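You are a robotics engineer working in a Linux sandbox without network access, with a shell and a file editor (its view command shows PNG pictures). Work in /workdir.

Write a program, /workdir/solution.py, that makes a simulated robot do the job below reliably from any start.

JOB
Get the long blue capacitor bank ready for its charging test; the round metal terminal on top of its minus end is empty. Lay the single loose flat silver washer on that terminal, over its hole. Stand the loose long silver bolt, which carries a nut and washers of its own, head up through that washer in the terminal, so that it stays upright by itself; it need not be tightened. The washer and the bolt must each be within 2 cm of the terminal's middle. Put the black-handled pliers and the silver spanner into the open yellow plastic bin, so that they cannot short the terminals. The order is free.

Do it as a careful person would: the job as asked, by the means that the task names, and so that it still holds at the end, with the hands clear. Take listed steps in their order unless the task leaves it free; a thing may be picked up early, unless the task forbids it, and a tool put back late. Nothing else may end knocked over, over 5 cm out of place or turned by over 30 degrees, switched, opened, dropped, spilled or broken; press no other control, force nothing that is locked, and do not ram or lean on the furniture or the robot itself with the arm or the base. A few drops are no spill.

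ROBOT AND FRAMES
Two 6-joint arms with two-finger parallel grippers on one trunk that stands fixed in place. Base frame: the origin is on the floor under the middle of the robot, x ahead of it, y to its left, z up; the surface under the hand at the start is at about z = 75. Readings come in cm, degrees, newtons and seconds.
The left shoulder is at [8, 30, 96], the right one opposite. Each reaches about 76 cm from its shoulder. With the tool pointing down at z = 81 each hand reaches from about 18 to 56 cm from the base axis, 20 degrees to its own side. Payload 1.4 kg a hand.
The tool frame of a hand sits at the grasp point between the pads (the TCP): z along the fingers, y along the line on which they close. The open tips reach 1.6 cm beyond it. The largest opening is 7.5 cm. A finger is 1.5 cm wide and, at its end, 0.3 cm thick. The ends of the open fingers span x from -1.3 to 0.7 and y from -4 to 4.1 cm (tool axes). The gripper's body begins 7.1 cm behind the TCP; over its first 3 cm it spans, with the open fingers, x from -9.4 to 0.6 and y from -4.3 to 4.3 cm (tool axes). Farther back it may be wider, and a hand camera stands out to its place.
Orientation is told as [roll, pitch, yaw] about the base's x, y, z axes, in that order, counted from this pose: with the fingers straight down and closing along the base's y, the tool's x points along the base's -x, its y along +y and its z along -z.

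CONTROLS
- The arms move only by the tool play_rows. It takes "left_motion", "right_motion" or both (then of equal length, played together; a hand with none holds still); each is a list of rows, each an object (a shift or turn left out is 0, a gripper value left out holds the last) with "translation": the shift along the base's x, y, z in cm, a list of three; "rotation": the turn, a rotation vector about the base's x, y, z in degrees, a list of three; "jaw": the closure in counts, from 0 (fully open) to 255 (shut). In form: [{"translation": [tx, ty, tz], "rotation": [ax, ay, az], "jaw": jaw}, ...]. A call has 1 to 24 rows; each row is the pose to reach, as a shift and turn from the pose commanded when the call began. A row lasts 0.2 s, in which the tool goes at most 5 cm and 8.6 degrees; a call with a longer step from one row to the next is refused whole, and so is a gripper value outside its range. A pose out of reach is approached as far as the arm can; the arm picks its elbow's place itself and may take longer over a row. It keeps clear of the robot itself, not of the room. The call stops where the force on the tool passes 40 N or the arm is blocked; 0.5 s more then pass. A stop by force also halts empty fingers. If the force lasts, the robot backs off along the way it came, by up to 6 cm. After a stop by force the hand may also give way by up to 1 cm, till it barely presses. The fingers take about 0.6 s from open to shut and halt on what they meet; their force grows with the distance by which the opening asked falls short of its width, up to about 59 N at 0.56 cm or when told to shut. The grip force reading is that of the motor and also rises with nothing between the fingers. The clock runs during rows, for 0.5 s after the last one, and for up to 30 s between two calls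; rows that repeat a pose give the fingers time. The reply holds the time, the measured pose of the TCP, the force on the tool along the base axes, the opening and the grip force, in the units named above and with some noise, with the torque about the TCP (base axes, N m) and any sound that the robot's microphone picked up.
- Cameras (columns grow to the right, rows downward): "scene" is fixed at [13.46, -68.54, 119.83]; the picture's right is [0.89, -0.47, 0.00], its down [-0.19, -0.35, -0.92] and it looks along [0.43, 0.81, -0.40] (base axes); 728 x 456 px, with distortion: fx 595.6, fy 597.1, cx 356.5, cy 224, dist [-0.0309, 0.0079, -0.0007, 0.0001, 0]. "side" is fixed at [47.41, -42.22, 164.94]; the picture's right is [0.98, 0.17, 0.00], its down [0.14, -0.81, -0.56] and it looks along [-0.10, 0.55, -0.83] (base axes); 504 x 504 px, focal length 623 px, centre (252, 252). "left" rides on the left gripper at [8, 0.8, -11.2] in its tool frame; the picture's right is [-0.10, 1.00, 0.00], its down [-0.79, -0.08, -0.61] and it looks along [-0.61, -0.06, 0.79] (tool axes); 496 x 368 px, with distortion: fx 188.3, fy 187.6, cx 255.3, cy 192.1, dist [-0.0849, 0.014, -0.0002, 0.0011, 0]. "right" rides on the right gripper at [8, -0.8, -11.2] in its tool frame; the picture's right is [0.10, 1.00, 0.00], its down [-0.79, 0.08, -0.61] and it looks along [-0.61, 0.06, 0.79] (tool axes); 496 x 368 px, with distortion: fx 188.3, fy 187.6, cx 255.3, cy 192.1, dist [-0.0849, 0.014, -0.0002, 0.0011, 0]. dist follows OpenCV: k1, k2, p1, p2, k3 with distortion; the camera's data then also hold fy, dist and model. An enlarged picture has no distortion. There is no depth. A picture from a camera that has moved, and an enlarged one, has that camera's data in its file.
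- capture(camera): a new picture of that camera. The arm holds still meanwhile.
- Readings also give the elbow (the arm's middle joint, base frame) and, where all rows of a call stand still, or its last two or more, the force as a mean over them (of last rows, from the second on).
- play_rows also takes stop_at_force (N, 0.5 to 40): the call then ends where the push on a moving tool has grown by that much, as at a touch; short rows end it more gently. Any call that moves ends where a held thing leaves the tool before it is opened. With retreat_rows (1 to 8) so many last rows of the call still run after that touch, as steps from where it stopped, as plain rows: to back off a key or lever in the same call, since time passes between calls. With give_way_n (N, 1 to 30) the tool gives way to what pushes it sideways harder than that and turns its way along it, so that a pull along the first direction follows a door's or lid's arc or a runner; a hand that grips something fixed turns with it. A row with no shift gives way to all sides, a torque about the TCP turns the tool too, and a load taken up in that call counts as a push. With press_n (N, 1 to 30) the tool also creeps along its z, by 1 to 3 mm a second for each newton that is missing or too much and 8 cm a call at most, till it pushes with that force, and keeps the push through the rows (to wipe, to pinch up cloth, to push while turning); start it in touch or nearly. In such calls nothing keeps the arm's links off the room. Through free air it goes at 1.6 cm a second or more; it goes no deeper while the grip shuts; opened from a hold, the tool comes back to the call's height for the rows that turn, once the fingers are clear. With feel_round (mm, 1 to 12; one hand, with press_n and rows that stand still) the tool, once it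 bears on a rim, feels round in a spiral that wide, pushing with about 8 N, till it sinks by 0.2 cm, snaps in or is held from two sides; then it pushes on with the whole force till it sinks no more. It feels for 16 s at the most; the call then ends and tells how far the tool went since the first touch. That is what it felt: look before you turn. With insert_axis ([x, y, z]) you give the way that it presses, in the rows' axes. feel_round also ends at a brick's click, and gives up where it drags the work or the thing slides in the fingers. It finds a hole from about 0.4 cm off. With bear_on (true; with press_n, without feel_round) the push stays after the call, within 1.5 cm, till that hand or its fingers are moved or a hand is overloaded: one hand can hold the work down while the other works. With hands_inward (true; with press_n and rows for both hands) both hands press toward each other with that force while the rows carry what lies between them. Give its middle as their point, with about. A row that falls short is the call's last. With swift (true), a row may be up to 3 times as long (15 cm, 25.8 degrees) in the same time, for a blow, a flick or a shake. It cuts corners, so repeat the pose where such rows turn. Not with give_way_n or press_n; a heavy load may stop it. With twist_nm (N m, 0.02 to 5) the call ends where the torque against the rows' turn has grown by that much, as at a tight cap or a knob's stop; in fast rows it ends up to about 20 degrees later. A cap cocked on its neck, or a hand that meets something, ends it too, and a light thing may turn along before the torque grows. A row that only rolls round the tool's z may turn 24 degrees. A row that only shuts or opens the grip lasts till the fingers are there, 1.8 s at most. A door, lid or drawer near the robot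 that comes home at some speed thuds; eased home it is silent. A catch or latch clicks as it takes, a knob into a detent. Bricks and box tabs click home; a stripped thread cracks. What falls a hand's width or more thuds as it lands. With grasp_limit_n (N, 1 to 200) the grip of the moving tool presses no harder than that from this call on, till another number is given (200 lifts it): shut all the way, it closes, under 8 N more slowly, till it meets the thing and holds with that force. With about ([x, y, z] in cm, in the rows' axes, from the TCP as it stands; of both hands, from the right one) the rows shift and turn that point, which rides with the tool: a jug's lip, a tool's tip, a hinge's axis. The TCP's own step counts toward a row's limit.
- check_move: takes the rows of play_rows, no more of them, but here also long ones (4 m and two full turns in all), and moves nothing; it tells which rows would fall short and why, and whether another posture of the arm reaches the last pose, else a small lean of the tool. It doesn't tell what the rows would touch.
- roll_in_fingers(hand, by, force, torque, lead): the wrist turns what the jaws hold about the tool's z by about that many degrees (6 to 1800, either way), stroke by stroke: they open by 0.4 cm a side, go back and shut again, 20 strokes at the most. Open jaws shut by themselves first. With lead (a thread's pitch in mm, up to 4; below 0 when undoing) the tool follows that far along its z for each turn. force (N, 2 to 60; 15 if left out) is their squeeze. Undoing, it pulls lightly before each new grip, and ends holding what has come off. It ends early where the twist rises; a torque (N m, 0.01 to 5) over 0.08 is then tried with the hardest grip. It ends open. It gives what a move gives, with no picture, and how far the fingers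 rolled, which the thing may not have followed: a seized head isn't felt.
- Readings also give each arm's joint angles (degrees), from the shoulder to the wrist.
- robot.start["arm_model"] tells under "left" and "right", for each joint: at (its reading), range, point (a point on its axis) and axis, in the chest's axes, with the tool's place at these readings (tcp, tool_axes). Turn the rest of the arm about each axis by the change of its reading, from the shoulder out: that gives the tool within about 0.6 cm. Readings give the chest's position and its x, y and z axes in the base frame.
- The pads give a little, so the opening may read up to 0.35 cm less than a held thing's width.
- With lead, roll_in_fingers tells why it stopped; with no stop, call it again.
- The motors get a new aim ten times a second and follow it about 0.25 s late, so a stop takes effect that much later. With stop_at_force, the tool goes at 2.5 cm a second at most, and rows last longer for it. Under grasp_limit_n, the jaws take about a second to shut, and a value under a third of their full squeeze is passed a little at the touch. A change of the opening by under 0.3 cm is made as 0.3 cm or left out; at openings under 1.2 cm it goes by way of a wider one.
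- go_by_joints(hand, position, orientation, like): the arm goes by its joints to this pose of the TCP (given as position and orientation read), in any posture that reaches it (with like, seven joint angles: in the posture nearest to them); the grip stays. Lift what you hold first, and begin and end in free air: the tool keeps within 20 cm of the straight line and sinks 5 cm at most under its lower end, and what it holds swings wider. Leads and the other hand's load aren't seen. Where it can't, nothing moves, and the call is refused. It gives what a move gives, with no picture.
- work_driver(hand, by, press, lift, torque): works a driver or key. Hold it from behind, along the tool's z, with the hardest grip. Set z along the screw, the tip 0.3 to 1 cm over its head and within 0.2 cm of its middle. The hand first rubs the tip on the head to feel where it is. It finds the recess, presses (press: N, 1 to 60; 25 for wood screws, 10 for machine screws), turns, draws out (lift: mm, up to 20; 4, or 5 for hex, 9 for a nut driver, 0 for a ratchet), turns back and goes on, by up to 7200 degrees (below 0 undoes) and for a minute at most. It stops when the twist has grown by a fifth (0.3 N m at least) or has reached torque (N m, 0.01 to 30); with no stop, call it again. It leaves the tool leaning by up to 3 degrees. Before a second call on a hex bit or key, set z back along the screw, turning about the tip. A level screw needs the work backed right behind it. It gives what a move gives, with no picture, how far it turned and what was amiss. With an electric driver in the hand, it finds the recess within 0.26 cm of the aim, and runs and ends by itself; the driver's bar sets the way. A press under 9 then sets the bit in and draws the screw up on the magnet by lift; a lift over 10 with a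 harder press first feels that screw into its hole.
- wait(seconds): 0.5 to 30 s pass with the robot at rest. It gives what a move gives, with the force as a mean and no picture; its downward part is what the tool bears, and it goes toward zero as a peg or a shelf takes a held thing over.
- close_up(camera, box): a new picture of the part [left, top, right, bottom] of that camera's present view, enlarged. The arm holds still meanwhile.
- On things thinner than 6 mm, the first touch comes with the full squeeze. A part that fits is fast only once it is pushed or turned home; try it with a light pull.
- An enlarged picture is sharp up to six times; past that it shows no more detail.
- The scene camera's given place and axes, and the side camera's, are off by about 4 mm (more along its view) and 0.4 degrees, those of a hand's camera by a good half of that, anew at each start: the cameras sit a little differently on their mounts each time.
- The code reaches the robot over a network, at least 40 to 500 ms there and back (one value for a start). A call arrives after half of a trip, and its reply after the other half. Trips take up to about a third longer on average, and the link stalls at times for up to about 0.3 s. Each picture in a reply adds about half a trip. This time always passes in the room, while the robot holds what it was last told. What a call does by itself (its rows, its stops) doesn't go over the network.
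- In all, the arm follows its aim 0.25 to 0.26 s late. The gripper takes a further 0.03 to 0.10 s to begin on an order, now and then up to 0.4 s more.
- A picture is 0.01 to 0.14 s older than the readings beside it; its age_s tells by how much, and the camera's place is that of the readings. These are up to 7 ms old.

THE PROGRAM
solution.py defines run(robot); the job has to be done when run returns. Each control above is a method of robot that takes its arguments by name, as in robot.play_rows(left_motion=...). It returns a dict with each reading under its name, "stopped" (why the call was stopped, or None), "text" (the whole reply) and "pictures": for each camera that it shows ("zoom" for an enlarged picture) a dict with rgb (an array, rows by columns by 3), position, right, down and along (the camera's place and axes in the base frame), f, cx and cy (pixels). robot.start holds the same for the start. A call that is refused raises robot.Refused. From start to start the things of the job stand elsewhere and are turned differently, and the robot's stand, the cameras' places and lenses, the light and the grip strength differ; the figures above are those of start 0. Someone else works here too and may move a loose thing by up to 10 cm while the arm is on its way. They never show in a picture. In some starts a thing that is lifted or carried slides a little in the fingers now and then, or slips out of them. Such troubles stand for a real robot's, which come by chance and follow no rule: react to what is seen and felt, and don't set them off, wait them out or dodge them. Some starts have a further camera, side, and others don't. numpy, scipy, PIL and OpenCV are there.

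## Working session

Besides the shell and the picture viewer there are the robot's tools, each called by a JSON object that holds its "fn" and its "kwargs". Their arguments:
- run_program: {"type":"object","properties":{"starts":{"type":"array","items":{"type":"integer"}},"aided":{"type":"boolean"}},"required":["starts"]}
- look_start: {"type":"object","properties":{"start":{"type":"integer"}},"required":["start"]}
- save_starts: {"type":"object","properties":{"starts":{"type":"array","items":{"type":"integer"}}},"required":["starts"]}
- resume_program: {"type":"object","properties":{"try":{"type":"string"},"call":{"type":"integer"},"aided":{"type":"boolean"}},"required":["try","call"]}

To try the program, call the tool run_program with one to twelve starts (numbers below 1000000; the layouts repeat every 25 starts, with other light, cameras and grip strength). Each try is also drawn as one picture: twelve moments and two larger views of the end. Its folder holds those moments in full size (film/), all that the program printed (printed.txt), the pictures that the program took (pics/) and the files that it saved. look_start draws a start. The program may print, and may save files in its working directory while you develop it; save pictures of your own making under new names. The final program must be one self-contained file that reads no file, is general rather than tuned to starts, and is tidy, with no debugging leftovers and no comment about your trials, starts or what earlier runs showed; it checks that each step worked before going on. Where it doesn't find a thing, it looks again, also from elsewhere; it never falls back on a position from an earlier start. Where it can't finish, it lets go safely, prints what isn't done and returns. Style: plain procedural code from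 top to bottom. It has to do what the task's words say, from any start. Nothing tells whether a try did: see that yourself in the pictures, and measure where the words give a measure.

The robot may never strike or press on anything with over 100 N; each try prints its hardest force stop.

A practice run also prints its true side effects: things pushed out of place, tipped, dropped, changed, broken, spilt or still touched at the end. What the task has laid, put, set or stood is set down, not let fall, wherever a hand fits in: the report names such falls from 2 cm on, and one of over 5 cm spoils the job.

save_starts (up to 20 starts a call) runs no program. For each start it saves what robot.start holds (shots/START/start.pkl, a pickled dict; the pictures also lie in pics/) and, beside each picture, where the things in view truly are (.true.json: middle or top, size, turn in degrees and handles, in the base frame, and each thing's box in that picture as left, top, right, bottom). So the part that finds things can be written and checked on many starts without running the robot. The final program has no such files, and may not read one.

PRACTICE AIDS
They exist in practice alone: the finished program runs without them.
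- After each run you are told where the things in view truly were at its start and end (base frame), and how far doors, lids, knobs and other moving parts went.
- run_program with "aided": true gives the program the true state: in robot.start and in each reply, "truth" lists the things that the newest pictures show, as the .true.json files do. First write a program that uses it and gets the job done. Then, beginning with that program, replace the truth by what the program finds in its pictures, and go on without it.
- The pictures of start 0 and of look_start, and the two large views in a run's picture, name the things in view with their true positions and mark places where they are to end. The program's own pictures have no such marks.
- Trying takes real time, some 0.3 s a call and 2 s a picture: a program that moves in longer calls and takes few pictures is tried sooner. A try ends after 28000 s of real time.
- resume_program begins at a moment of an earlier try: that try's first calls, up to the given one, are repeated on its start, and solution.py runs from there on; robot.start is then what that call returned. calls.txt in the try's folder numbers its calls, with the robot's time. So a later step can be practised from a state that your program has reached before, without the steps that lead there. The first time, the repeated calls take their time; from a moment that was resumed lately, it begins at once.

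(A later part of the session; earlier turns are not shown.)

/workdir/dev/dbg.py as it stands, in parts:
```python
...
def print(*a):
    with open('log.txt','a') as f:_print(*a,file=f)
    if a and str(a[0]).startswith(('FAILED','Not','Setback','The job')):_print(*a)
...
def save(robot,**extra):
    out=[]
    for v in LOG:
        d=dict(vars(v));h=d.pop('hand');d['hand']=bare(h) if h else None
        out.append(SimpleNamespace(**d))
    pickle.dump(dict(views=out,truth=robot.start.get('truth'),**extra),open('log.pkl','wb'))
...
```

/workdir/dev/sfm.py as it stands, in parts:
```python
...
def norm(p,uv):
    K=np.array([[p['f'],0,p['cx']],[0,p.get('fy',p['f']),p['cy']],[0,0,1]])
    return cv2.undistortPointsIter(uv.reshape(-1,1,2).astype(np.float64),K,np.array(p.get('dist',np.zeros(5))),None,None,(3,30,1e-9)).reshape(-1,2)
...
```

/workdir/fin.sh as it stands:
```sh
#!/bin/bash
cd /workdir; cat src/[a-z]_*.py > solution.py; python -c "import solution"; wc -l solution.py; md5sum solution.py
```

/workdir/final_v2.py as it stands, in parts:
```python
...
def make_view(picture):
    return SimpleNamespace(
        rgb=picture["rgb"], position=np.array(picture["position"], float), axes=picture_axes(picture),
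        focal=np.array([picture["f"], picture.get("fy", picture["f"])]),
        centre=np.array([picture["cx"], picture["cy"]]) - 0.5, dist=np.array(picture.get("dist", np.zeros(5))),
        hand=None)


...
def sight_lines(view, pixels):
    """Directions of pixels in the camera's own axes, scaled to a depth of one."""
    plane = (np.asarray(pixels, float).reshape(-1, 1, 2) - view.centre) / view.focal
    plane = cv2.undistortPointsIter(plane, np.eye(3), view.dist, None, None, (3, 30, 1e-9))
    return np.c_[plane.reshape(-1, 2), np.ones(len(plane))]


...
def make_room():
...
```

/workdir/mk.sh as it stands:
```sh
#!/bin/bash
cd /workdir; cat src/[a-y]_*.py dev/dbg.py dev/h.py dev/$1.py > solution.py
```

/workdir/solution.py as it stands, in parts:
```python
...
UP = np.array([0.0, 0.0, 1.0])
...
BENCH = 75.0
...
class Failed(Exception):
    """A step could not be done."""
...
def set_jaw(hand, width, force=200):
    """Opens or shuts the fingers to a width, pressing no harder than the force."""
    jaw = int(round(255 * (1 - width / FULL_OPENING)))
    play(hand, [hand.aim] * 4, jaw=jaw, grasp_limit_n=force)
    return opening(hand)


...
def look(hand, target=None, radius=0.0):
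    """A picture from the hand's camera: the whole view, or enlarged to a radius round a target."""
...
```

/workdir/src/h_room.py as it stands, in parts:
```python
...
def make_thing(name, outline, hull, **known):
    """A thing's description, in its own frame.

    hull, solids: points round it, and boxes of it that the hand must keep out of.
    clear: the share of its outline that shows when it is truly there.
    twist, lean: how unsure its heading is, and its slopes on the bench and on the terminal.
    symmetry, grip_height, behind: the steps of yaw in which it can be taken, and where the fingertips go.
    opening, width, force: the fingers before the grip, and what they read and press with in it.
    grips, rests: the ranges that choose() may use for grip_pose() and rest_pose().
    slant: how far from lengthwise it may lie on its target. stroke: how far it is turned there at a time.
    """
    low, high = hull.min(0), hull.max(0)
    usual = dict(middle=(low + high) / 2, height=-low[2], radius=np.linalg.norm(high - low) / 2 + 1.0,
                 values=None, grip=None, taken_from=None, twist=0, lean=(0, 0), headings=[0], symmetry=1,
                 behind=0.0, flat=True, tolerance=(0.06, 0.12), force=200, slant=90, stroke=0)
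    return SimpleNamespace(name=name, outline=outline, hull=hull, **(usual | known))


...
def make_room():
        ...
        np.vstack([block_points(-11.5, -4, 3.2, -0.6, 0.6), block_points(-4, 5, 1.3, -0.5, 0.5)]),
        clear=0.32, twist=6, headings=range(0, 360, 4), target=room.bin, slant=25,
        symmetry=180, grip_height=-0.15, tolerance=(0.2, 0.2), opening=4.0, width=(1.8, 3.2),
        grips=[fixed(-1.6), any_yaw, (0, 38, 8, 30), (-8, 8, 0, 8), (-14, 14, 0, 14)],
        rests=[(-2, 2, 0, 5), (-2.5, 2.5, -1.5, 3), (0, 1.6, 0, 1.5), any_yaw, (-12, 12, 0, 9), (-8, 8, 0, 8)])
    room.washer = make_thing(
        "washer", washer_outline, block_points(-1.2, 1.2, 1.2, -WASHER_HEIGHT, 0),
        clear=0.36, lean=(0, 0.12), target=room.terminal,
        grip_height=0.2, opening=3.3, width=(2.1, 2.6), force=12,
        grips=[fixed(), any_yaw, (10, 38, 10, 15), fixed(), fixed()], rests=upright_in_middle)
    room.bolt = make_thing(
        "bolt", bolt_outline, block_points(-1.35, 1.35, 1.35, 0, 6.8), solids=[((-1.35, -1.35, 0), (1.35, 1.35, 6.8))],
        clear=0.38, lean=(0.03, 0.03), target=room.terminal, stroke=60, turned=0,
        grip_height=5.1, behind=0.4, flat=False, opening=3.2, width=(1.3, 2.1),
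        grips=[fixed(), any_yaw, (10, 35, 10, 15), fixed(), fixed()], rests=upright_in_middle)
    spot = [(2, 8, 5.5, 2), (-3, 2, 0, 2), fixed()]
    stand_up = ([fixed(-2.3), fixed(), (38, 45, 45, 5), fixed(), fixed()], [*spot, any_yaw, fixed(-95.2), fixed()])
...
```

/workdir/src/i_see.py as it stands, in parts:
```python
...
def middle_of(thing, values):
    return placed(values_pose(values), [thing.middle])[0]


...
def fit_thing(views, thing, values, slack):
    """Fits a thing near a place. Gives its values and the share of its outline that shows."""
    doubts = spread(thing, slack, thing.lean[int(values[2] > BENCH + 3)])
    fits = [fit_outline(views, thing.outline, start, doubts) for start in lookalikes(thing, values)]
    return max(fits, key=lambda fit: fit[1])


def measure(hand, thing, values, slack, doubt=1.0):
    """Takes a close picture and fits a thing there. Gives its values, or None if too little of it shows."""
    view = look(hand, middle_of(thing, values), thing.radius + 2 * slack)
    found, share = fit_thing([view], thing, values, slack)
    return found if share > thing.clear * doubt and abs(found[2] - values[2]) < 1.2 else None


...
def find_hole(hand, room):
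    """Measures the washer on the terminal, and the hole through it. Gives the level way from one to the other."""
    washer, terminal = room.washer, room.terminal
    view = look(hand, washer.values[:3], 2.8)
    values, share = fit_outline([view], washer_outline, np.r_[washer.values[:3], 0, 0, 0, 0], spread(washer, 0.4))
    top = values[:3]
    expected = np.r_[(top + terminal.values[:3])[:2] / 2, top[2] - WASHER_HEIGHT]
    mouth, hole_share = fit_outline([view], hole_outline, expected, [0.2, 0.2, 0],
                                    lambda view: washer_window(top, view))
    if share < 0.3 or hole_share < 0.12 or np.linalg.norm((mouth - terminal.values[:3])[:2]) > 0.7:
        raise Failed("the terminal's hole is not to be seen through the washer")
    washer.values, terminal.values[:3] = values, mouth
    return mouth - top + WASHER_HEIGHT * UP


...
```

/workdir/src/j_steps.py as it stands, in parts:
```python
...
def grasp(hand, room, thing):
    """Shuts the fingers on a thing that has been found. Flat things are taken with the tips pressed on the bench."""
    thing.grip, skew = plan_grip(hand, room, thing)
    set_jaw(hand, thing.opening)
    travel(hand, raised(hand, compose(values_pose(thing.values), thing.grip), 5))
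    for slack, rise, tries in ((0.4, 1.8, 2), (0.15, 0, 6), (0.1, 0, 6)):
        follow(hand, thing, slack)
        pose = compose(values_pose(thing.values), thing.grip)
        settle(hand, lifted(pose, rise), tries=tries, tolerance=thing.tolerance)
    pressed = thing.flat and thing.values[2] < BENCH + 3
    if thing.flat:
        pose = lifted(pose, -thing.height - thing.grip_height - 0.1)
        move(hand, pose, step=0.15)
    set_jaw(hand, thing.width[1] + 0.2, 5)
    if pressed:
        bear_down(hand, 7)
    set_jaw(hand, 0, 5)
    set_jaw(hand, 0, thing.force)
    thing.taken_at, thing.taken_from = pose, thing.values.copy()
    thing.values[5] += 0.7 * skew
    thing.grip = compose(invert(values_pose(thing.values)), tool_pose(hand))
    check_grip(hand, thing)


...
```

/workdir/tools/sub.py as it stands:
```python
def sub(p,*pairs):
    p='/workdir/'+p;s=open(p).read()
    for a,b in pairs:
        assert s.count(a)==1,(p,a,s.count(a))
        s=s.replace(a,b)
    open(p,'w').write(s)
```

```bash
cd /workdir && cat > /tmp/bare2.py <<'EOF'
import sys,pickle,glob,json
sys.path.insert(0,'/workdir')
from final_v2 import *
from PIL import Image
np.set_printoptions(precision=2,suppress=True,linewidth=200)
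room=make_room()
def load(r,n):
    j=json.load(open(f'/workdir/runs/{r}/pics/{n}_zoom.json'));j['rgb']=np.array(Image.open(f'/workdir/runs/{r}/pics/{n}_zoom.png').convert('RGB'))
    return make_view(j)
for n in (390,408,509,608,611,712):
    v=load('056_start215',n)
    h,w=v.rgb.shape[:2]
    line=sight_lines(v,[[w/2,h/2]])[0]@v.axes.T
    print(n,v.position,line)
ims=[load('056_start215',n).rgb for n in (390,408,509,608,611,712)]
Image.fromarray(np.vstack([np.hstack(ims[:3]),np.hstack(ims[3:])])).save('/tmp/bare215.png')
EOF
python /tmp/bare2.py
```

```text
390 [35.17 17.97 99.37] [ 0.71 -0.28 -0.66]
408 [ 34.1   19.76 110.26] [ 0.5  -0.24 -0.91]
509 [ 33.24  -2.95 107.35] [ 0.51  0.58 -0.74]
608 [ 34.95  21.17 109.97] [ 0.5  -0.22 -0.92]
611 [ 34.44  19.8  110.08] [ 0.49 -0.25 -0.91]
712 [ 33.18  -3.37 107.39] [ 0.48  0.63 -0.7 ]
```

```bash
cd /workdir && cat > /tmp/ed1.py <<'EOF'
exec(open('/workdir/tools/sub.py').read())
sub('src/h_room.py',
 ("    opening, width, force: the fingers before the grip, and what they read and press with in it.\n",
  "    opening, width: the fingers before the grip, and what they read in it.\n"),
 ("tolerance=(0.06, 0.12), force=200, slant=90","tolerance=(0.06, 0.12), slant=90"),
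 ("width=(2.1, 2.6), force=12,","width=(2.1, 2.6),"))
sub('src/j_steps.py',("    set_jaw(hand, 0, thing.force)\n","    set_jaw(hand, 0)\n"))
sub('src/i_see.py',
 ('''def measure(hand, thing, values, slack, doubt=1.0):
    """Takes a close picture and fits a thing there. Gives its values, or None if too little of it shows."""
    view = look(hand, middle_of(thing, values), thing.radius + 2 * slack)
    found, share = fit_thing([view], thing, values, slack)
''','''def only_terminal(view, terminal, values, share):
    """Whether what was fitted as the washer, with this share of its outline, is just the bare terminal."""
    if np.linalg.norm((values - terminal.values)[:2]) > 1.6 or values[2] < BENCH + 3:
        return False
    return fit_thing([view], terminal, terminal.values, 0.5)[1] > share + 0.07


def measure(hand, thing, values, slack, doubt=1.0):
    """Takes a close picture and fits a thing there. Gives its values, or None if too little of it shows."""
    view = look(hand, middle_of(thing, values), thing.radius + 2 * slack)
    found, share = fit_thing([view], thing, values, slack)
    if thing.outline is washer_outline and only_terminal(view, thing.target, found, share):
        return None
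'''),
 ('''    top = values[:3]
    expected''','''    if share < 0.3 or only_terminal(view, terminal, values, share):
        raise Failed("the washer is not to be seen on the terminal")
    top = values[:3]
    expected'''),
 ("    if share < 0.3 or hole_share < 0.12 or","    if hole_share < 0.12 or"))
EOF
python /tmp/ed1.py && grep -n "force" src/*.py | head -20 && cat > /tmp/bare3.py <<'EOF'
import sys,pickle,glob,json
sys.path.insert(0,'/workdir')
from solution import *
from PIL import Image
np.set_printoptions(precision=2,suppress=True,linewidth=200)
room=make_room()
def load(r,n):
    j=json.load(open(f'/workdir/runs/{r}/pics/{n}_zoom.json'));j['rgb']=np.array(Image.open(f'/workdir/runs/{r}/pics/{n}_zoom.png').convert('RGB'))
    return make_view(j)
for n in (390,408,509,608,611,712):
    v=load('056_start215',n)
    h,w=v.rgb.shape[:2]
    line=sight_lines(v,[[w/2,h/2]])[0]@v.axes.T
    p=v.position+line*(89.3-v.position[2])/line[2]
    t=fit_thing([v],room.terminal,np.r_[p,0,0,0,0],1.0)
    room.terminal.values=t[0]
    wv,ws=fit_thing([v],room.washer,np.r_[t[0][:3]+.25*UP,0,0,0,0],0.5)
    print(n,t[0][:3],'%.2f'%t[1],wv[:3],'%.2f'%ws,only_terminal(v,room.terminal,wv,ws))
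EOF
./fin.sh && python /tmp/bare3.py
```

```text
src/b_arm.py:221:def bear_down(hand, force):
src/b_arm.py:227:        play(hand, between(hand.aim, forward(hand, joints + force * levers / JOINT_STIFFNESS)[:2], 0.5, 1.0))
src/b_arm.py:230:def set_jaw(hand, width, force=200):
src/b_arm.py:231:    """Opens or shuts the fingers to a width, pressing no harder than the force."""
src/b_arm.py:233:    play(hand, [hand.aim] * 4, jaw=jaw, grasp_limit_n=force)
1522 solution.py
f99e4cb4ebb90b62ae6420464d47ef28  solution.py
390 [45.95 13.79 89.37] 0.46 [47.06 13.36 88.38] 0.28 True
408 [45.74 13.77 89.58] 0.63 [45.86 13.64 89.79] 0.37 True
509 [45.71 13.21 89.51] 0.72 [46.09 13.73 88.68] 0.41 True
608 [45.66 13.59 89.55] 0.72 [46.08 13.29 89.24] 0.37 True
611 [45.67 13.55 89.54] 0.67 [45.71 13.44 89.85] 0.26 True
712 [45.66 13.22 89.52] 0.70 [46.01 13.71 88.75] 0.41 True
```

View /tmp/bare215.png

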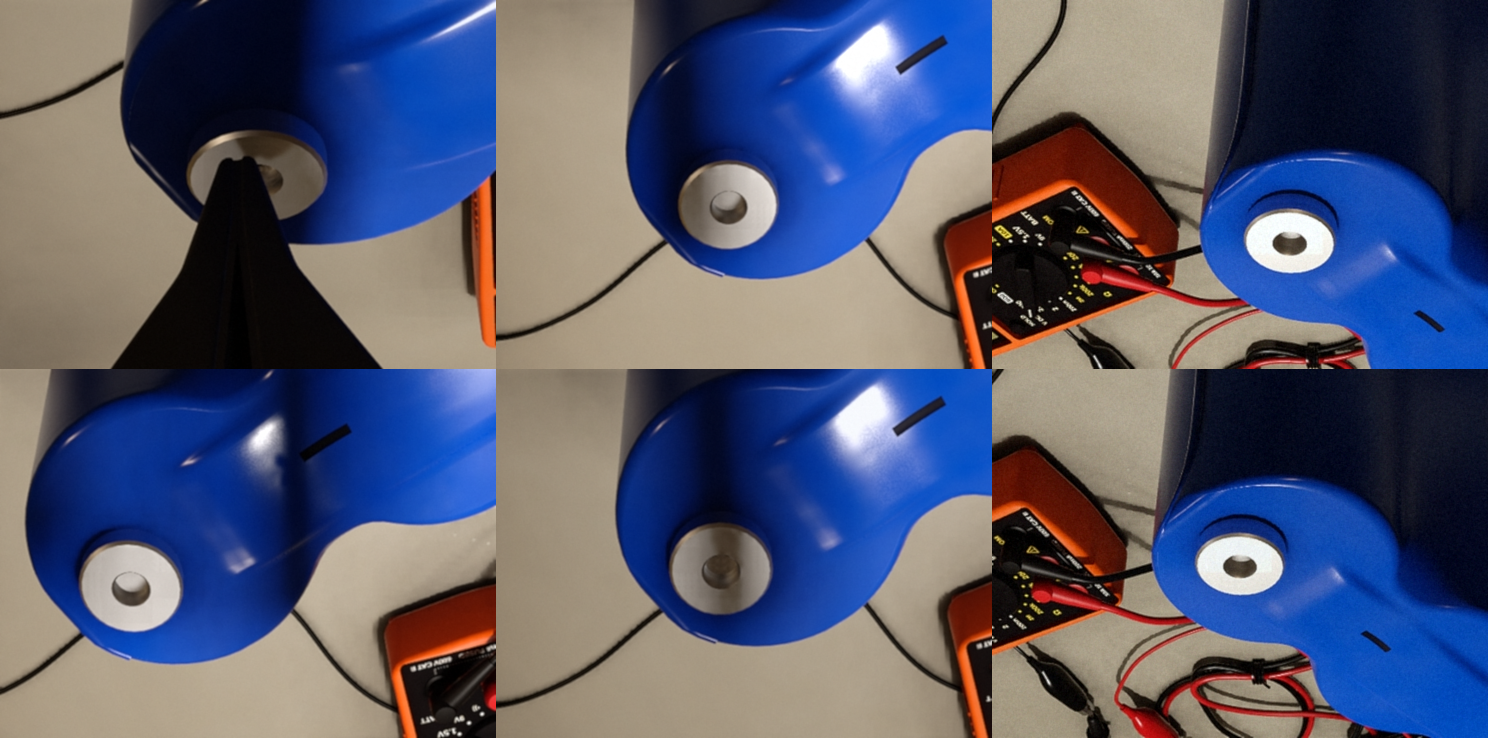

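```bash
cd /workdir && ./mk.sh g1
```

```text
(no output)
```

{"fn": "run_program", "kwargs": {"starts": [215,108,103,107], "aided": true}}

```text
start 215: the program ran to its end; ended at 726 s after 385 calls; force stops 0; side effects: none; picture: runs/072_start215/film.png
truly, at the start (base frame, cm): washer middle [53.0, 5.0, 75.1], turned -90.0 degrees; supercapacitor bank middle [43.5, 29.9, 82.1], turned -82.0 degrees; minus terminal bolt middle [34.0, 20.0, 78.4], turned -90.0 degrees; pliers middle [38.8, 5.1, 75.6], turned 81.0 degrees; parts bin middle [53.0, -17.0, 81.2], turned -90.0 degrees; spanner middle [35.0, -14.8, 75.4], turned -111.0 degrees; minus terminal nut middle [34.0, 20.0, 76.5], turned to 90.0 degrees (shut 0.0, open 12470.0); minus terminal washer middle [34.0, 20.0, 75.8], slid to -0.02 (shut 0.0, open 4.3); marker pen middle [47.0, -39.0, 75.9], turned 7.0 degrees; plus terminal washer middle [41.3, 45.6, 89.4], slid to -0.0 (shut 0.0, open 2.7); plus spring washer middle [41.3, 45.6, 89.6], slid to 0.03 (shut 0.0, open 2.8); plus terminal nut middle [41.3, 45.6, 90.0], turned to 90.0 degrees (shut 0.0, open 7862.0); plus terminal bolt middle [41.3, 45.6, 91.1], turned -82.0 degrees; pen middle [45.0, -46.0, 75.5], turned -6.0 degrees; glass fuse middle [57.0, -28.5, 75.3], turned -65.0 degrees; unmarked bare wire end middle [48.9, 20.4, 75.1], turned -90.0 degrees
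truly, at the end (base frame, cm): washer middle [45.9, 13.3, 89.4], turned -96.0 degrees; supercapacitor bank middle [43.4, 29.9, 82.1], turned -82.0 degrees; minus terminal bolt middle [45.8, 13.3, 92.5], turned 93.0 degrees; pliers middle [52.7, -16.6, 76.3], turned 2.0 degrees; parts bin middle [53.2, -16.7, 81.2], turned -91.0 degrees; spanner middle [52.4, -18.8, 75.8], turned 174.0 degrees; plus terminal bolt middle [41.3, 45.6, 91.1], turned -82.0 degrees; plus terminal nut middle [41.3, 45.6, 90.0], turned to 90.0 degrees (shut 0.0, open 7862.0); plus spring washer middle [41.3, 45.6, 89.6], slid to 0.03 (shut 0.0, open 2.8); plus terminal washer middle [41.3, 45.6, 89.4], slid to -0.0 (shut 0.0, open 2.7); minus terminal nut middle [45.8, 13.3, 90.6], turned to 90.0 degrees (shut 0.0, open 12470.0); minus spring washer middle [45.8, 13.3, 90.1], slid to 0.03 (shut 0.0, open 4.4); minus terminal washer middle [45.8, 13.3, 89.9], slid to -0.02 (shut 0.0, open 4.3); marker pen middle [47.0, -39.0, 75.9], turned 7.0 degrees; pen middle [45.0, -46.0, 75.5], turned -6.0 degrees; adapter plus wire middle [51.4, 39.0, 75.4]
truly, parts that move: minus terminal nut turns from 0 (shut) to 12470 (open) degrees: 90 at the start, 90 to 90 on the way, 90 at the end; minus terminal washer slides from 0 (shut) to 43 (open) mm: -0.2 at the start, -0.2 to -0.2 on the way, -0.2 at the end; plus terminal washer slides from 0 (shut) to 27 (open) mm: -0 at the start, -0 to -0 on the way, -0 at the end; plus spring washer slides from 0 (shut) to 28 (open) mm: 0.3 at the start, 0.3 to 0.3 on the way, 0.3 at the end; plus terminal nut turns from 0 (shut) to 7862 (open) degrees: 90 at the start, 90 to 90 on the way, 90 at the end; pliers handle turns from 0 (shut) to 34 (open) degrees: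 5 at the start, -0 to 5 on the way, 0.1 at the end; black alligator clip lever turns from 0 (shut) to 38 (open) degrees: -0 at the start, -0 to -0 on the way, -0 at the end; minus spring washer slides from 0 (shut) to 44 (open) mm: 0.3 at the start, 0.3 to 0.3 on the way, 0.3 at the end
The job is done.

start 108: the program ran to its end; ended at 622 s after 380 calls; force stops 0; side effects: none; picture: runs/072_start108/film.png
truly, at the start (base frame, cm): washer middle [53.0, 5.0, 75.1], turned -90.0 degrees; supercapacitor bank middle [43.5, 29.9, 82.1], turned -82.0 degrees; minus terminal bolt middle [34.0, 20.0, 78.4], turned -90.0 degrees; pliers middle [33.7, 6.5, 75.6], turned 90.0 degrees; parts bin middle [54.3, -13.2, 81.2], turned 89.0 degrees; spanner middle [35.6, -13.2, 75.4], turned 94.0 degrees; minus terminal nut middle [34.0, 20.0, 76.5], turned to 90.0 degrees (shut 0.0, open 12470.0); minus terminal washer middle [34.0, 20.0, 75.8], slid to -0.02 (shut 0.0, open 4.3); marker pen middle [47.0, -39.0, 75.9], turned 7.0 degrees; plus terminal washer middle [41.3, 45.6, 89.4], slid to -0.0 (shut 0.0, open 2.7); plus spring washer middle [41.3, 45.6, 89.6], slid to 0.03 (shut 0.0, open 2.8); plus terminal nut middle [41.3, 45.6, 90.0], turned to 90.0 degrees (shut 0.0, open 7862.0); plus terminal bolt middle [41.3, 45.6, 91.1], turned -82.0 degrees; pen middle [45.0, -46.0, 75.5], turned -6.0 degrees; glass fuse middle [57.0, -28.5, 75.3], turned -65.0 degrees; ceramic fuse middle [61.0, -29.7, 75.3], turned -105.0 degrees
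truly, at the end (base frame, cm): washer middle [45.8, 13.4, 89.4], turned -101.0 degrees; supercapacitor bank middle [43.4, 29.9, 82.1], turned -82.0 degrees; minus terminal bolt middle [45.8, 13.3, 92.5], turned 95.0 degrees; pliers middle [53.4, -15.1, 76.0], turned 1.0 degrees; parts bin middle [54.3, -13.2, 81.2], turned 89.0 degrees; spanner middle [54.3, -10.6, 75.8], turned 0.0 degrees; plus terminal bolt middle [41.3, 45.6, 91.1], turned -82.0 degrees; plus terminal nut middle [41.3, 45.6, 90.0], turned to 90.0 degrees (shut 0.0, open 7862.0); plus terminal washer middle [41.3, 45.6, 89.4], slid to -0.0 (shut 0.0, open 2.7); minus terminal nut middle [45.8, 13.3, 90.6], turned to 90.0 degrees (shut 0.0, open 12470.0); minus spring washer middle [45.8, 13.3, 90.1], slid to 0.03 (shut 0.0, open 4.4); minus terminal washer middle [45.8, 13.3, 89.9], slid to -0.02 (shut 0.0, open 4.3); marker pen middle [47.0, -39.0, 75.9], turned 7.0 degrees; pen middle [45.0, -46.0, 75.5], turned -6.0 degrees; adapter plus wire middle [51.4, 39.0, 75.4]; adapter minus wire middle [53.0, 31.6, 75.2]
truly, parts that move: minus terminal nut turns from 0 (shut) to 12470 (open) degrees: 90 at the start, 90 to 90 on the way, 90 at the end; minus terminal washer slides from 0 (shut) to 43 (open) mm: -0.2 at the start, -0.2 to -0.2 on the way, -0.2 at the end; plus terminal washer slides from 0 (shut) to 27 (open) mm: -0 at the start, -0 to -0 on the way, -0 at the end; plus spring washer slides from 0 (shut) to 28 (open) mm: 0.3 at the start, 0.3 to 0.3 on the way, 0.3 at the end; plus terminal nut turns from 0 (shut) to 7862 (open) degrees: 90 at the start, 90 to 90 on the way, 90 at the end; pliers handle turns from 0 (shut) to 34 (open) degrees: 4.6 at the start, -0 to 4.6 on the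 way, 0 at the end; black alligator clip lever turns from 0 (shut) to 38 (open) degrees: -0 at the start, -0 to -0 on the way, -0 at the end; multimeter range dial turns from 0 (shut) to 180 (open) degrees: 54 at the start, 54 to 54 on the way, 54 at the end
The job is done.

start 103: the program ran to its end; ended at 1069 s after 671 calls; force stops 0; side effects: none; picture: runs/072_start103/film.png
truly, at the start (base frame, cm): washer middle [58.0, 10.0, 75.1], turned -90.0 degrees; supercapacitor bank middle [48.5, 34.9, 82.1], turned -82.0 degrees; minus terminal bolt middle [39.0, 25.0, 78.4], turned -90.0 degrees; pliers middle [43.8, 10.1, 75.6], turned 81.0 degrees; parts bin middle [58.0, -12.0, 81.2], turned -90.0 degrees; spanner middle [38.2, -10.0, 75.4], turned 83.0 degrees; minus terminal nut middle [39.0, 25.0, 76.5], turned to 90.0 degrees (shut 0.0, open 12470.0); minus terminal washer middle [39.0, 25.0, 75.8], slid to -0.02 (shut 0.0, open 4.3); marker pen middle [52.0, -34.0, 75.9], turned 7.0 degrees; pen middle [50.0, -41.0, 75.5], turned -6.0 degrees; plus terminal washer middle [46.3, 50.6, 89.4], slid to -0.0 (shut 0.0, open 2.7); plus spring washer middle [46.3, 50.6, 89.6], slid to 0.03 (shut 0.0, open 2.8); plus terminal nut middle [46.3, 50.6, 90.0], turned to 90.0 degrees (shut 0.0, open 7862.0); plus terminal bolt middle [46.3, 50.6, 91.1], turned -82.0 degrees; adapter minus wire middle [58.0, 36.6, 75.2]; pliers handle middle [41.7, 10.3, 75.6], turned to 5.0 degrees (shut 0.0, open 34.0)
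truly, at the end (base frame, cm): washer middle [50.7, 18.4, 89.4], turned -88.0 degrees; supercapacitor bank middle [48.4, 34.9, 82.1], turned -82.0 degrees; minus terminal bolt middle [50.8, 18.3, 92.5], turned 30.0 degrees; pliers middle [57.6, -12.1, 76.5], turned 3.0 degrees; parts bin middle [58.0, -12.0, 81.2], turned -90.0 degrees; spanner middle [58.3, -14.2, 75.8], turned -5.0 degrees; plus terminal bolt middle [46.3, 50.6, 91.1], turned -82.0 degrees; plus terminal nut middle [46.3, 50.6, 90.0], turned to 90.0 degrees (shut 0.0, open 7862.0); minus terminal nut middle [50.8, 18.3, 90.6], turned to 90.0 degrees (shut 0.0, open 12470.0); plus terminal washer middle [46.3, 50.6, 89.4], slid to -0.0 (shut 0.0, open 2.7); minus spring washer middle [50.8, 18.3, 90.1], slid to 0.03 (shut 0.0, open 4.4); minus terminal washer middle [50.8, 18.3, 89.9], slid to -0.02 (shut 0.0, open 4.3); pen middle [50.0, -41.0, 75.5], turned -6.0 degrees; marker pen middle [52.0, -34.0, 75.9], turned 7.0 degrees; adapter minus wire middle [58.0, 36.6, 75.2]; adapter plus wire middle [56.4, 44.0, 75.4]
truly, parts that move: minus terminal nut turns from 0 (shut) to 12470 (open) degrees: 90 at the start, 90 to 90 on the way, 90 at the end; minus terminal washer slides from 0 (shut) to 43 (open) mm: -0.2 at the start, -0.2 to -0.2 on the way, -0.2 at the end; plus terminal washer slides from 0 (shut) to 27 (open) mm: -0 at the start, -0 to -0 on the way, -0 at the end; plus spring washer slides from 0 (shut) to 28 (open) mm: 0.3 at the start, 0.3 to 0.3 on the way, 0.3 at the end; plus terminal nut turns from 0 (shut) to 7862 (open) degrees: 90 at the start, 90 to 90 on the way, 90 at the end; pliers handle turns from 0 (shut) to 34 (open) degrees: 5 at the start, -0 to 5 on the way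, 0 at the end; black alligator clip lever turns from 0 (shut) to 38 (open) degrees: -0 at the start, -0 to -0 on the way, -0 at the end; minus spring washer slides from 0 (shut) to 44 (open) mm: 0.3 at the start, 0.3 to 0.3 on the way, 0.3 at the end
Setback with the bolt: the washer has moved off the hole.
The job is done.

start 107: the program ran to its end; ended at 906 s after 597 calls; force stops 0; side effects: none; picture: runs/072_start107/film.png
truly, at the start (base frame, cm): washer middle [53.0, 0.0, 75.1], turned -90.0 degrees; supercapacitor bank middle [43.5, 24.9, 82.1], turned -82.0 degrees; minus terminal bolt middle [34.0, 15.0, 78.4], turned -90.0 degrees; pliers middle [38.8, 0.1, 75.6], turned 81.0 degrees; parts bin middle [56.2, -19.5, 81.2], turned -90.0 degrees; spanner middle [37.9, -20.6, 75.4], turned -88.0 degrees; plus terminal washer middle [41.3, 40.6, 89.4], slid to -0.0 (shut 0.0, open 2.7); plus terminal nut middle [41.3, 40.6, 90.0], turned to 90.0 degrees (shut 0.0, open 7862.0); plus terminal bolt middle [41.3, 40.6, 91.1], turned -82.0 degrees; minus terminal nut middle [34.0, 15.0, 76.5], turned to 90.0 degrees (shut 0.0, open 12470.0); marker pen middle [47.0, -44.0, 75.9], turned 7.0 degrees; minus terminal washer middle [34.0, 15.0, 75.8], slid to -0.02 (shut 0.0, open 4.3); glass fuse middle [57.0, -33.5, 75.3], turned -65.0 degrees; pen middle [45.0, -51.0, 75.5], turned -6.0 degrees; adapter plus wire middle [51.4, 34.0, 75.4]; ceramic fuse middle [61.0, -34.7, 75.3], turned -105.0 degrees
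truly, at the end (base frame, cm): washer middle [45.9, 8.4, 89.4], turned -117.0 degrees; supercapacitor bank middle [43.5, 24.9, 82.1], turned -82.0 degrees; minus terminal bolt middle [45.9, 8.3, 92.5], turned 91.0 degrees; pliers middle [55.6, -19.7, 76.4], turned 2.0 degrees; parts bin middle [56.2, -19.5, 81.2], turned -90.0 degrees; spanner middle [55.7, -21.1, 75.8], turned 180.0 degrees; plus terminal bolt middle [41.3, 40.6, 91.1], turned -82.0 degrees; plus terminal nut middle [41.3, 40.6, 90.0], turned to 90.0 degrees (shut 0.0, open 7862.0); plus terminal washer middle [41.3, 40.6, 89.4], slid to -0.0 (shut 0.0, open 2.7); minus terminal nut middle [45.9, 8.3, 90.6], turned to 90.0 degrees (shut 0.0, open 12470.0); minus spring washer middle [45.9, 8.3, 90.1], slid to 0.03 (shut 0.0, open 4.4); minus terminal washer middle [45.9, 8.3, 89.9], slid to -0.02 (shut 0.0, open 4.3); marker pen middle [47.0, -44.0, 75.9], turned 7.0 degrees; adapter plus wire middle [51.4, 34.0, 75.4]; fan rotor middle [34.6, 62.8, 85.8], turned to -0.0 degrees (shut 0.0, open 360.0); pen middle [45.0, -51.0, 75.5], turned -6.0 degrees
truly, parts that move: plus terminal washer slides from 0 (shut) to 27 (open) mm: -0 at the start, -0 to -0 on the way, -0 at the end; plus terminal nut turns from 0 (shut) to 7862 (open) degrees: 90 at the start, 90 to 90 on the way, 90 at the end; minus terminal nut turns from 0 (shut) to 12470 (open) degrees: 90 at the start, 90 to 90 on the way, 90 at the end; minus terminal washer slides from 0 (shut) to 43 (open) mm: -0.2 at the start, -0.2 to -0.2 on the way, -0.2 at the end; black alligator clip lever turns from 0 (shut) to 38 (open) degrees: -0 at the start, -0 to -0 on the way, -0 at the end; fan rotor turns from 0 (shut) to 360 (open) degrees: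 -0 at the start, -0 to -0 on the way, -0 at the end; pliers handle turns from 0 (shut) to 34 (open) degrees: 5 at the start, -0 to 5 on the way, -0 at the end; plus spring washer slides from 0 (shut) to 28 (open) mm: 0.3 at the start, 0.3 to 0.3 on the way, 0.3 at the end
Setback with the bolt: stopped in row 7 (left hand): the held thing left the tool; the commanded pose is now the measured one.
Setback with the bolt: stopped in row 6 (left hand): the held thing left the tool; the commanded pose is now the measured one.
The job is done.
```

```bash
cd /workdir && for s in 215 108 103 107; do echo "== $s"; sed -n '/checkpoint pliers/,$p' runs/072_start$s/log.txt | grep -v settle | grep -E "GRIP|seat|held|HOLDS|Setback|stopped|MISS|plan" | cut -c1-190; done
```

```text
== 215
  184 washer MISS 0.02 [37.94 -8.1  75.32  0.    0.    0.    0.  ] d [ 0.11 -0.6   0.07  0.  ] w 7.5 tip [33.34 -2.31 99.66] [53.0, 5.0, 75.1] -90.0 0
  plan [  0.   -7.6  16.4   0.    0.    0.    0.    0.  -13.3   0.    0. ] 1.2
  215 washer held 0.62 0.62 [53.02  5.07 74.99  0.   -0.   -0.    0.  ] w 2.21 in [0.16 0.03 1.43] [53.1, 4.9, 75.1] 0
GRIP [-0.32  0.03 -0.17] 0.17
  220 washer held 0.58 0.58 [52.9   5.22 77.61  0.03  0.    0.03  0.  ] w 2.21 in [0.15 0.02 1.38] [52.9, 5.1, 77.6] 1
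  plan [  0.    0.    0.  -13.8   0.    0. ] 1.0
  224 washer held 0.71 0.70 [ 47.1   12.79  91.72   0.04  -0.03 -13.51   0.  ] w 2.21 in [0.11 0.   1.54] [46.9, 12.6, 91.8] 3
  plan [  0.    0.    0.  -12.8   0.    0. ] 1.4
  237 seat 0.29 0.48 [45.81 13.6  89.3 ] [ 0.23 -0.12] [45.7, 13.4, 89.4]
  244 seat 0.28 0.52 [47.45 12.86 87.83] [-1.38  0.58] [45.9, 13.4, 89.4]
  248 seat 0.23 0.35 [45.8  13.33 89.77] [-0.    0.11] [45.9, 13.4, 89.4]
  plan [  0.  -74.4  13.1   0.    0.    0.    0.    0.   58.4   0.    0. ] 2.0
  280 bolt held 0.64 0.64 [33.92 19.79 74.84  0.03 -0.   -0.    0.  ] w 1.61 in [ 1.21 -0.04  6.66] [34.0, 20.0, 78.4] 1
  285 bolt held 0.64 0.64 [33.59 19.92 77.85  0.04 -0.    0.02  0.  ] w 1.61 in [ 1.24 -0.07  6.61] [33.7, 20.1, 81.4] 1
  plan [ 0.   0.   0.  54.6  0.   0. ] 1.9
  289 bolt held 0.61 0.60 [46.93 13.22 91.61 -0.   -0.   54.4   0.  ] w 1.61 in [ 1.36 -0.07  6.43] [46.7, 13.2, 95.1] 1
  291 seat 0.45 0.38 [45.35 13.67 90.95] [ 0.59 -0.28] [45.9, 13.4, 89.4]
  plan [ 0.  0.  0. 53.  0.  0.] 1.8
  302 bolt held 0.58 0.58 [45.89 13.44 89.25  0.01  0.   53.1   0.  ] w 1.61 in [ 1.43 -0.14  6.33] [45.8, 13.3, 92.7] 0
  308 bolt held 0.48 0.48 [45.92 13.39 89.32  0.01  0.01 -6.33  0.  ] w 1.61 in [ 1.42 -0.11  6.24] [45.8, 13.3, 92.6] 0
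HOLDS True [ 0.06  0.02 -0.03] [ 0.01 -0.02  0.04]
== 108
  181 washer MISS 0.01 [ 36.51 -20.59  75.11   0.     0.     0.     0.  ] d [ 0.18  0.41 -0.14  0.  ] w 7.49 tip [ 30.17 -11.17  99.62] [53.0, 5.0, 75.1] -90.0 0
  plan [  0.   -9.1  17.3   0.    0.    0.    0.    0.  -11.4   0.    0. ] 1.4
  210 washer held 0.66 0.65 [53.11  5.08 75.02  0.   -0.   -0.    0.  ] w 2.2 in [0.47 0.02 1.35] [53.0, 4.9, 75.1] 0
GRIP [-0.01  0.02 -0.25] 0.25
  214 washer held 0.56 0.55 [53.02  5.16 77.79  0.03 -0.    0.13  0.  ] w 2.23 in [0.52 0.   1.23] [52.9, 5.0, 77.7] 0
  plan [  0.    0.    0.  -11.5   0.    0. ] 1.2
  218 washer held 0.70 0.69 [ 47.2   12.6   91.76  -0.    -0.   -11.37   0.  ] w 2.23 in [0.47 0.03 1.32] [47.0, 12.5, 91.7] 1
  plan [  0.    0.    0.  -11.3   0.    0. ] 1.5
  226 seat 0.33 0.39 [46.02 13.43 89.27] [0.01 0.02] [46.0, 13.3, 89.4]
  234 seat 0.45 0.51 [45.29 13.8  90.15] [ 0.75 -0.38] [45.8, 13.5, 89.4]
  242 seat 0.43 0.37 [45.16 13.72 90.28] [ 0.84 -0.41] [45.8, 13.4, 89.4]
  246 seat 0.26 0.34 [46.4  13.33 88.69] [-0.48 -0.01] [45.8, 13.4, 89.4]
  plan [  0.  -73.4  14.2   0.    0.    0.    0.    0.   59.3   0.    0. ] 1.8
  280 bolt held 0.64 0.64 [34.08 19.59 74.92  0.03 -0.    0.    0.  ] w 1.58 in [ 1.32 -0.06  6.68] [34.0, 20.0, 78.4] 1
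  284 bolt held 0.63 0.63 [33.7  19.72 77.71  0.04 -0.   -0.14  0.  ] w 1.58 in [ 1.32 -0.02  6.67] [33.7, 20.1, 81.1] 1
  plan [ 0.   0.   0.  56.3  0.   0. ] 1.7
  289 bolt held 0.64 0.64 [47.07 12.95 91.74  0.    0.01 55.9   0.  ] w 1.58 in [ 1.48 -0.13  6.77] [46.9, 13.1, 95.2] 1
  291 seat 0.42 0.39 [45.25 13.59 90.91] [ 0.66 -0.32] [45.8, 13.4, 89.4]
  plan [ 0.   0.   0.  54.7  0.   0. ] 1.8
  301 bolt held 0.60 0.60 [45.91 13.31 89.29  0.01  0.   54.9   0.  ] w 1.58 in [ 1.51 -0.11  6.48] [45.8, 13.3, 92.7] 0
  308 bolt held 0.49 0.48 [45.89 13.39 89.25  0.02 -0.02 -4.97  0.  ] w 1.58 in [ 1.58 -0.1   6.47] [45.8, 13.3, 92.6] 0
HOLDS True [0.02 0.05 0.  ] [ 0.06  0.12 -0.04]
== 103
  plan [  0.   -5.4  25.4   0.    0.    0.    0.    0.  -10.7   0.    0. ] 1.3
  210 washer held 0.50 0.51 [58.21  9.71 74.89  0.   -0.   -0.    0.  ] w 2.25 in [0.47 0.   1.4 ] [58.0, 9.8, 75.1] 0
GRIP [-0.01  0.   -0.2 ] 0.20
  214 washer held 0.49 0.49 [58.44  9.78 77.18  0.03  0.01  0.03  0.  ] w 2.21 in [ 0.21 -0.    1.54] [58.0, 10.0, 77.3] 0
  plan [  0.    0.    0.  -11.6   0.    0. ] 1.0
  219 washer held 0.67 0.67 [ 52.37  17.59  92.    -0.1    0.02 -11.34   0.  ] w 2.21 in [0.16 0.02 1.63] [52.1, 17.4, 92.2] 6
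  plan [  0.   0.   0. -11.   0.   0.] 1.9
  231 seat 0.33 0.34 [53.08 17.82 87.38] [-2.14  0.65] [50.8, 18.4, 89.4]
  235 seat 0.42 0.30 [50.19 18.61 90.16] [ 0.72 -0.28] [50.8, 18.4, 89.4]
  plan [ 0.   5.9 20.6  0.   0.   0.   0.   0.  -7.6  0.   0. ] 2.6
  266 bolt held 0.36 0.36 [38.96 25.15 74.95  0.02 -0.02  0.04  0.  ] w 1.56 in [1.87 0.14 6.54] [39.0, 25.0, 78.4] 1
  270 bolt held 0.37 0.38 [38.66 25.21 77.71  0.01  0.02  0.06  0.  ] w 1.56 in [1.89 0.14 6.47] [38.7, 25.1, 81.1] 2
  plan [  0.    0.    0.  -13.8   0.    0. ] 2.7
  277 bolt held 0.62 0.62 [ 52.22  18.29  91.59   0.01  -0.04 -13.31   0.  ] w 1.56 in [1.99 0.14 6.44] [51.5, 18.3, 94.9] 3
  279 seat 0.33 0.33 [51.97 17.92 88.9 ] [-0.52  0.25] [50.8, 18.4, 89.4]
  plan [ 0.   0.   0.  11.7  0.   0. ] 1.5
  290 bolt held 0.45 0.45 [51.62 18.34 89.29  0.02  0.   11.92  0.  ] w 1.56 in [1.83 0.12 6.67] [51.0, 18.2, 93.0] 1
HOLDS False [-0.22  0.1  -0.18] [-0.22  0.1  -0.18]
  plan [ 0.   0.   0.  -2.3  0.   0. ] 1.4
  297 bolt held 0.64 0.64 [52.78 18.38 91.95 -0.01  0.   -2.64  0.  ] w 1.56 in [1.9  0.15 6.55] [51.9, 18.5, 95.4] 2
  299 seat 0.44 0.33 [50.58 18.27 90.95] [ 0.85 -0.07] [50.8, 18.4, 89.4]
  plan [ 0.   0.   0.  -1.4  0.   0. ] 1.6
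  311 bolt held 0.58 0.58 [51.39 18.31 89.3   0.   -0.   -1.26  0.  ] w 1.56 in [1.85 0.15 6.56] [50.9, 18.3, 92.9] 1
HOLDS False [ 0.04  0.11 -0.11] [ 0.04  0.11 -0.11]
  plan [ 0.   0.   0.  17.4  0.   0. ] 1.6
  317 bolt held 0.45 0.44 [52.78 18.85 92.45 -0.01  0.01 17.29  0.  ] w 1.56 in [1.93 0.12 6.54] [51.8, 19.0, 95.8] 2
  319 seat 0.51 0.35 [50.51 18.12 91.  ] [1.53 0.28] [50.5, 18.5, 89.4]
  plan [ 0.   0.   0.  -0.1  0.   0. ] 9.9
  331 bolt held 0.57 0.56 [51.95 18.53 89.27 -0.01  0.   -0.02  0.  ] w 1.6 in [1.91 0.1  6.49] [51.5, 18.5, 92.9] 2
HOLDS False [0.07 0.14 0.66] [0.07 0.14 0.66]
  plan [ 0.   0.   0.  -1.9  0.   0. ] 9.9
  338 bolt held 0.58 0.58 [53.16 18.69 91.31 -0.    0.   -2.18  0.  ] w 1.6 in [1.94 0.1  6.46] [52.2, 18.9, 94.6] 1
  340 seat 0.24 0.70 [52.62 18.08 87.43] [-1.02  0.09] [50.5, 18.6, 89.4]
Setback with the bolt: the washer has moved off the hole.
  344 bolt held 0.48 0.48 [38.83 24.97 78.36  0.01 -0.    0.23  0.  ] w 1.6 in [1.92 0.12 6.39] [38.9, 24.9, 81.7] 0
  350 bolt held 0.28 0.28 [38.83 24.96 75.94 -0.01  0.07 -0.03  0.  ] w 1.6 in [1.87 0.05 6.38] [38.9, 25.0, 79.3] 1
  356 bolt held 0.42 0.43 [39.03 25.08 74.87  0.06 -0.05 -0.05  0.  ] w 1.6 in [1.84 0.09 6.6 ] [39.1, 24.9, 78.4] 4
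  plan [  0.  -15.4  23.8   0.    0.    0.    0.    0.    2.7   0.    0. ] 0.9
  482 washer held 0.59 0.59 [50.47 18.75 89.41  0.    0.   -0.    0.  ] w 2.21 in [0.26 0.03 1.23] [50.4, 18.5, 89.4] 0
GRIP [-0.22  0.03 -0.37] 0.37
  487 washer held 0.64 0.63 [50.55 18.65 91.82  0.    0.01 -0.1   0.  ] w 2.21 in [0.1  0.   1.47] [50.3, 18.6, 92.0] 0
  plan [0.  0.  0.  2.7 0.  0. ] 0.9
  491 washer held 0.68 0.67 [53.21 17.85 92.86 -0.01  0.01  2.25  0.  ] w 2.21 in [ 0.08 -0.03  1.55] [52.9, 17.9, 93.1] 0
  plan [0.  0.  0.  1.8 0.  0. ] 1.5
  503 seat 0.33 0.36 [53.05 17.76 87.46] [-2.1   0.61] [50.7, 18.4, 89.5]
  513 seat 0.43 0.45 [50.36 18.53 89.94] [ 0.38 -0.12] [50.9, 18.4, 89.6]
  523 seat 0.37 0.29 [49.9  18.69 89.95] [ 1.05 -0.29] [50.5, 18.4, 89.5]
  533 seat 0.38 0.46 [53.18 17.72 87.47] [-2.21  0.64] [50.8, 18.4, 89.5]
  538 seat 0.24 0.25 [51.16 18.52 89.1 ] [-0.26 -0.11] [50.8, 18.4, 89.4]
  plan [ 0.   6.5 21.4  0.   0.   0.   0.   0.  -9.4  0.   0. ] 2.0
  569 bolt held 0.36 0.36 [39.21 25.13 74.71  0.02 -0.01 -0.    0.  ] w 1.6 in [1.9  0.09 6.58] [39.0, 25.1, 78.4] 1
  573 bolt held 0.46 0.46 [38.91 25.22 77.73  0.02 -0.02  0.03  0.  ] w 1.6 in [1.92 0.11 6.46] [38.8, 25.1, 81.3] 1
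  plan [ 0.  0.  0. -2.  0.  0.] 1.9
  577 bolt held 0.59 0.60 [52.16 18.67 91.84  0.01  0.   -1.96  0.  ] w 1.6 in [1.94 0.15 6.45] [51.7, 18.7, 95.3] 0
  579 seat 0.35 0.29 [51.03 18.24 89.9 ] [0.14 0.08] [50.8, 18.4, 89.4]
  plan [ 0.  0.  0. -2.  0.  0.] 1.4
  591 bolt held 0.58 0.58 [51.07 18.46 89.05  0.02 -0.   -1.87  0.  ] w 1.6 in [2.01 0.13 6.47] [50.8, 18.3, 92.7] 0
  597 bolt held 0.50 0.50 [ 50.86  18.57  89.2    0.04  -0.01 -61.81   0.  ] w 1.6 in [2.32 0.04 6.22] [50.8, 18.3, 92.6] 0
HOLDS True [ 0.09  0.15 -0.39] [ 0.28  0.28 -0.24]
== 107
  plan [  0.  -11.1  20.2   0.    0.    0.    0.    0.  -17.8   0.    0. ] 1.7
  214 washer held 0.58 0.58 [52.98  0.14 74.87  0.01 -0.    0.    0.  ] w 2.21 in [ 0.4  -0.01  1.33] [53.0, -0.1, 75.1] 0
GRIP [-0.08 -0.01 -0.27] 0.27
  219 washer held 0.55 0.55 [52.83  0.37 77.53  0.01 -0.01  0.08  0.  ] w 2.21 in [ 0.39 -0.02  1.34] [52.7, 0.2, 77.6] 1
  plan [  0.    0.    0.  -17.1   0.    0. ] 1.5
  224 washer held 0.60 0.60 [ 47.21   7.58  91.65   0.01  -0.02 -17.04   0.  ] w 2.21 in [0.44 0.01 1.29] [47.0, 7.3, 91.7] 1
  plan [  0.    0.    0.  -16.9   0.    0. ] 1.9
  233 seat 0.34 0.51 [46.05  8.53 89.07] [ 0.13 -0.02] [46.1, 8.2, 89.4]
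  238 seat 0.36 0.80 [45.94  8.47 89.2 ] [ 0.06 -0.05] [46.1, 8.2, 89.4]
  plan [  0.  -75.8  14.1   0.    0.    0.    0.    0.   55.6   0.    0. ] 2.9
  266 bolt held 0.63 0.63 [33.95 14.8  74.93  0.02  0.01  0.    0.  ] w 1.62 in [ 1.3  -0.    6.68] [34.0, 15.0, 78.4] 0
   call 267 play_rows stopped: stopped in row 7 (left hand): the held thing left the tool; the commanded pose is now the measured one
Setback with the bolt: stopped in row 7 (left hand): the held thing left the tool; the commanded pose is now the measured one.
  285 seat 0.43 0.84 [46.    8.49 89.23] [ 0.07 -0.05] [46.1, 8.2, 89.4]
  plan [  0.  -31.   15.1   0.    0.    0.    0.    0.    3.5   0.    0. ] 2.2
  318 washer held 0.31 0.31 [46.28  8.32 89.04  0.04 -0.08 -0.1   0.  ] w 2.21 in [ 0.47 -0.    1.63] [46.2, 8.2, 89.4] 0
GRIP [-0.01 -0.    0.03] -0.03
  plan [  0.  -39.9  15.2   0.    0.    0.    0.    0.   10.7   0.    0. ] 2.2
  345 washer held 0.28 0.29 [46.35  8.36 89.2   0.05  0.02 -0.1   0.  ] w 2.21 in [ 0.44 -0.    1.58] [46.4, 8.0, 89.4] 0
GRIP [-0.04 -0.   -0.02] 0.02
  plan [  0.  -22.8  15.3   0.    0.    0.    0.    0.   -5.9   0.    0. ] 2.2
  372 washer held 0.42 0.42 [46.64  8.29 89.41  0.01  0.01 -0.1   0.  ] w 2.28 in [0.31 0.01 1.18] [46.4, 8.1, 89.4] 0
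GRIP [-0.17  0.01 -0.42] 0.42
  377 washer held 0.67 0.67 [46.64  8.27 92.68  0.02  0.01 -0.07  0.  ] w 2.28 in [0.36 0.01 1.13] [46.5, 8.1, 92.7] 0
  plan [ 0.   0.   0.  -6.8  0.   0. ] 2.1
  381 washer held 0.59 0.59 [47.36  7.9  91.93 -0.02 -0.03 -6.24  0.  ] w 2.28 in [0.36 0.01 1.13] [47.2, 7.8, 91.9] 2
  plan [ 0.   0.   0.  -2.5  0.   0. ] 1.9
  391 seat 0.37 0.21 [46.12  8.52 89.04] [-0.38  0.23] [46.0, 8.1, 89.6]
  401 seat 0.41 0.66 [45.04  9.1  90.13] [ 0.92 -0.56] [45.5, 8.6, 89.4]
  412 seat 0.39 0.47 [45.3   8.98 90.09] [ 0.68 -0.43] [45.8, 8.4, 89.4]
  418 seat 0.39 0.35 [45.34  8.86 90.06] [ 0.63 -0.42] [45.8, 8.4, 89.4]
  422 seat 0.36 0.37 [45.36  8.84 90.42] [ 0.56 -0.42] [45.8, 8.4, 89.4]
  plan [  0.  -72.7  14.1   0.    0.    0.    0.    0.   52.1   0.    0. ] 2.2
  447 bolt held 0.61 0.61 [33.57 14.94 74.98  0.02  0.01  0.    0.  ] w 1.6 in [1.31 0.01 6.67] [33.7, 15.2, 78.4] 0
   call 448 play_rows stopped: stopped in row 6 (left hand): the held thing left the tool; the commanded pose is now the measured one
Setback with the bolt: stopped in row 6 (left hand): the held thing left the tool; the commanded pose is now the measured one.
  466 seat 0.47 0.51 [45.17  8.96 90.95] [ 0.86 -0.56] [45.8, 8.4, 89.4]
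  plan [  0.  -68.6  14.2   0.    0.    0.    0.    0.   47.3   0.    0. ] 2.7
  493 bolt held 0.61 0.60 [33.22 15.08 74.96  0.02  0.01  0.    0.  ] w 1.6 in [1.39 0.02 6.66] [33.3, 15.3, 78.4] 0
  497 bolt held 0.59 0.59 [32.9  15.23 77.65  0.03  0.01 -0.    0.  ] w 1.6 in [ 1.38 -0.02  6.68] [33.0, 15.4, 81.1] 1
  plan [ 0.   0.   0.  46.7  0.   0. ] 2.7
  501 bolt held 0.59 0.59 [47.2   7.97 90.75  0.02 -0.01 46.4   0.  ] w 1.6 in [ 1.45 -0.02  6.5 ] [47.0, 7.9, 94.1] 1
  503 seat 0.49 0.40 [45.07  8.93 91.53] [ 0.99 -0.53] [45.8, 8.4, 89.4]
  plan [ 0.   0.   0.  47.9  0.   0. ] 1.9
  514 bolt held 0.60 0.60 [46.02  8.41 89.22  0.    0.01 47.97  0.  ] w 1.6 in [ 1.51 -0.08  6.5 ] [45.9, 8.3, 92.7] 0
  520 bolt held 0.46 0.46 [ 46.04   8.42  89.29   0.01   0.02 -11.53   0.  ] w 1.6 in [ 1.52 -0.07  6.46] [45.9, 8.3, 92.6] 0
HOLDS True [ 0.04 -0.   -0.05] [0.02 0.01 0.01]
```

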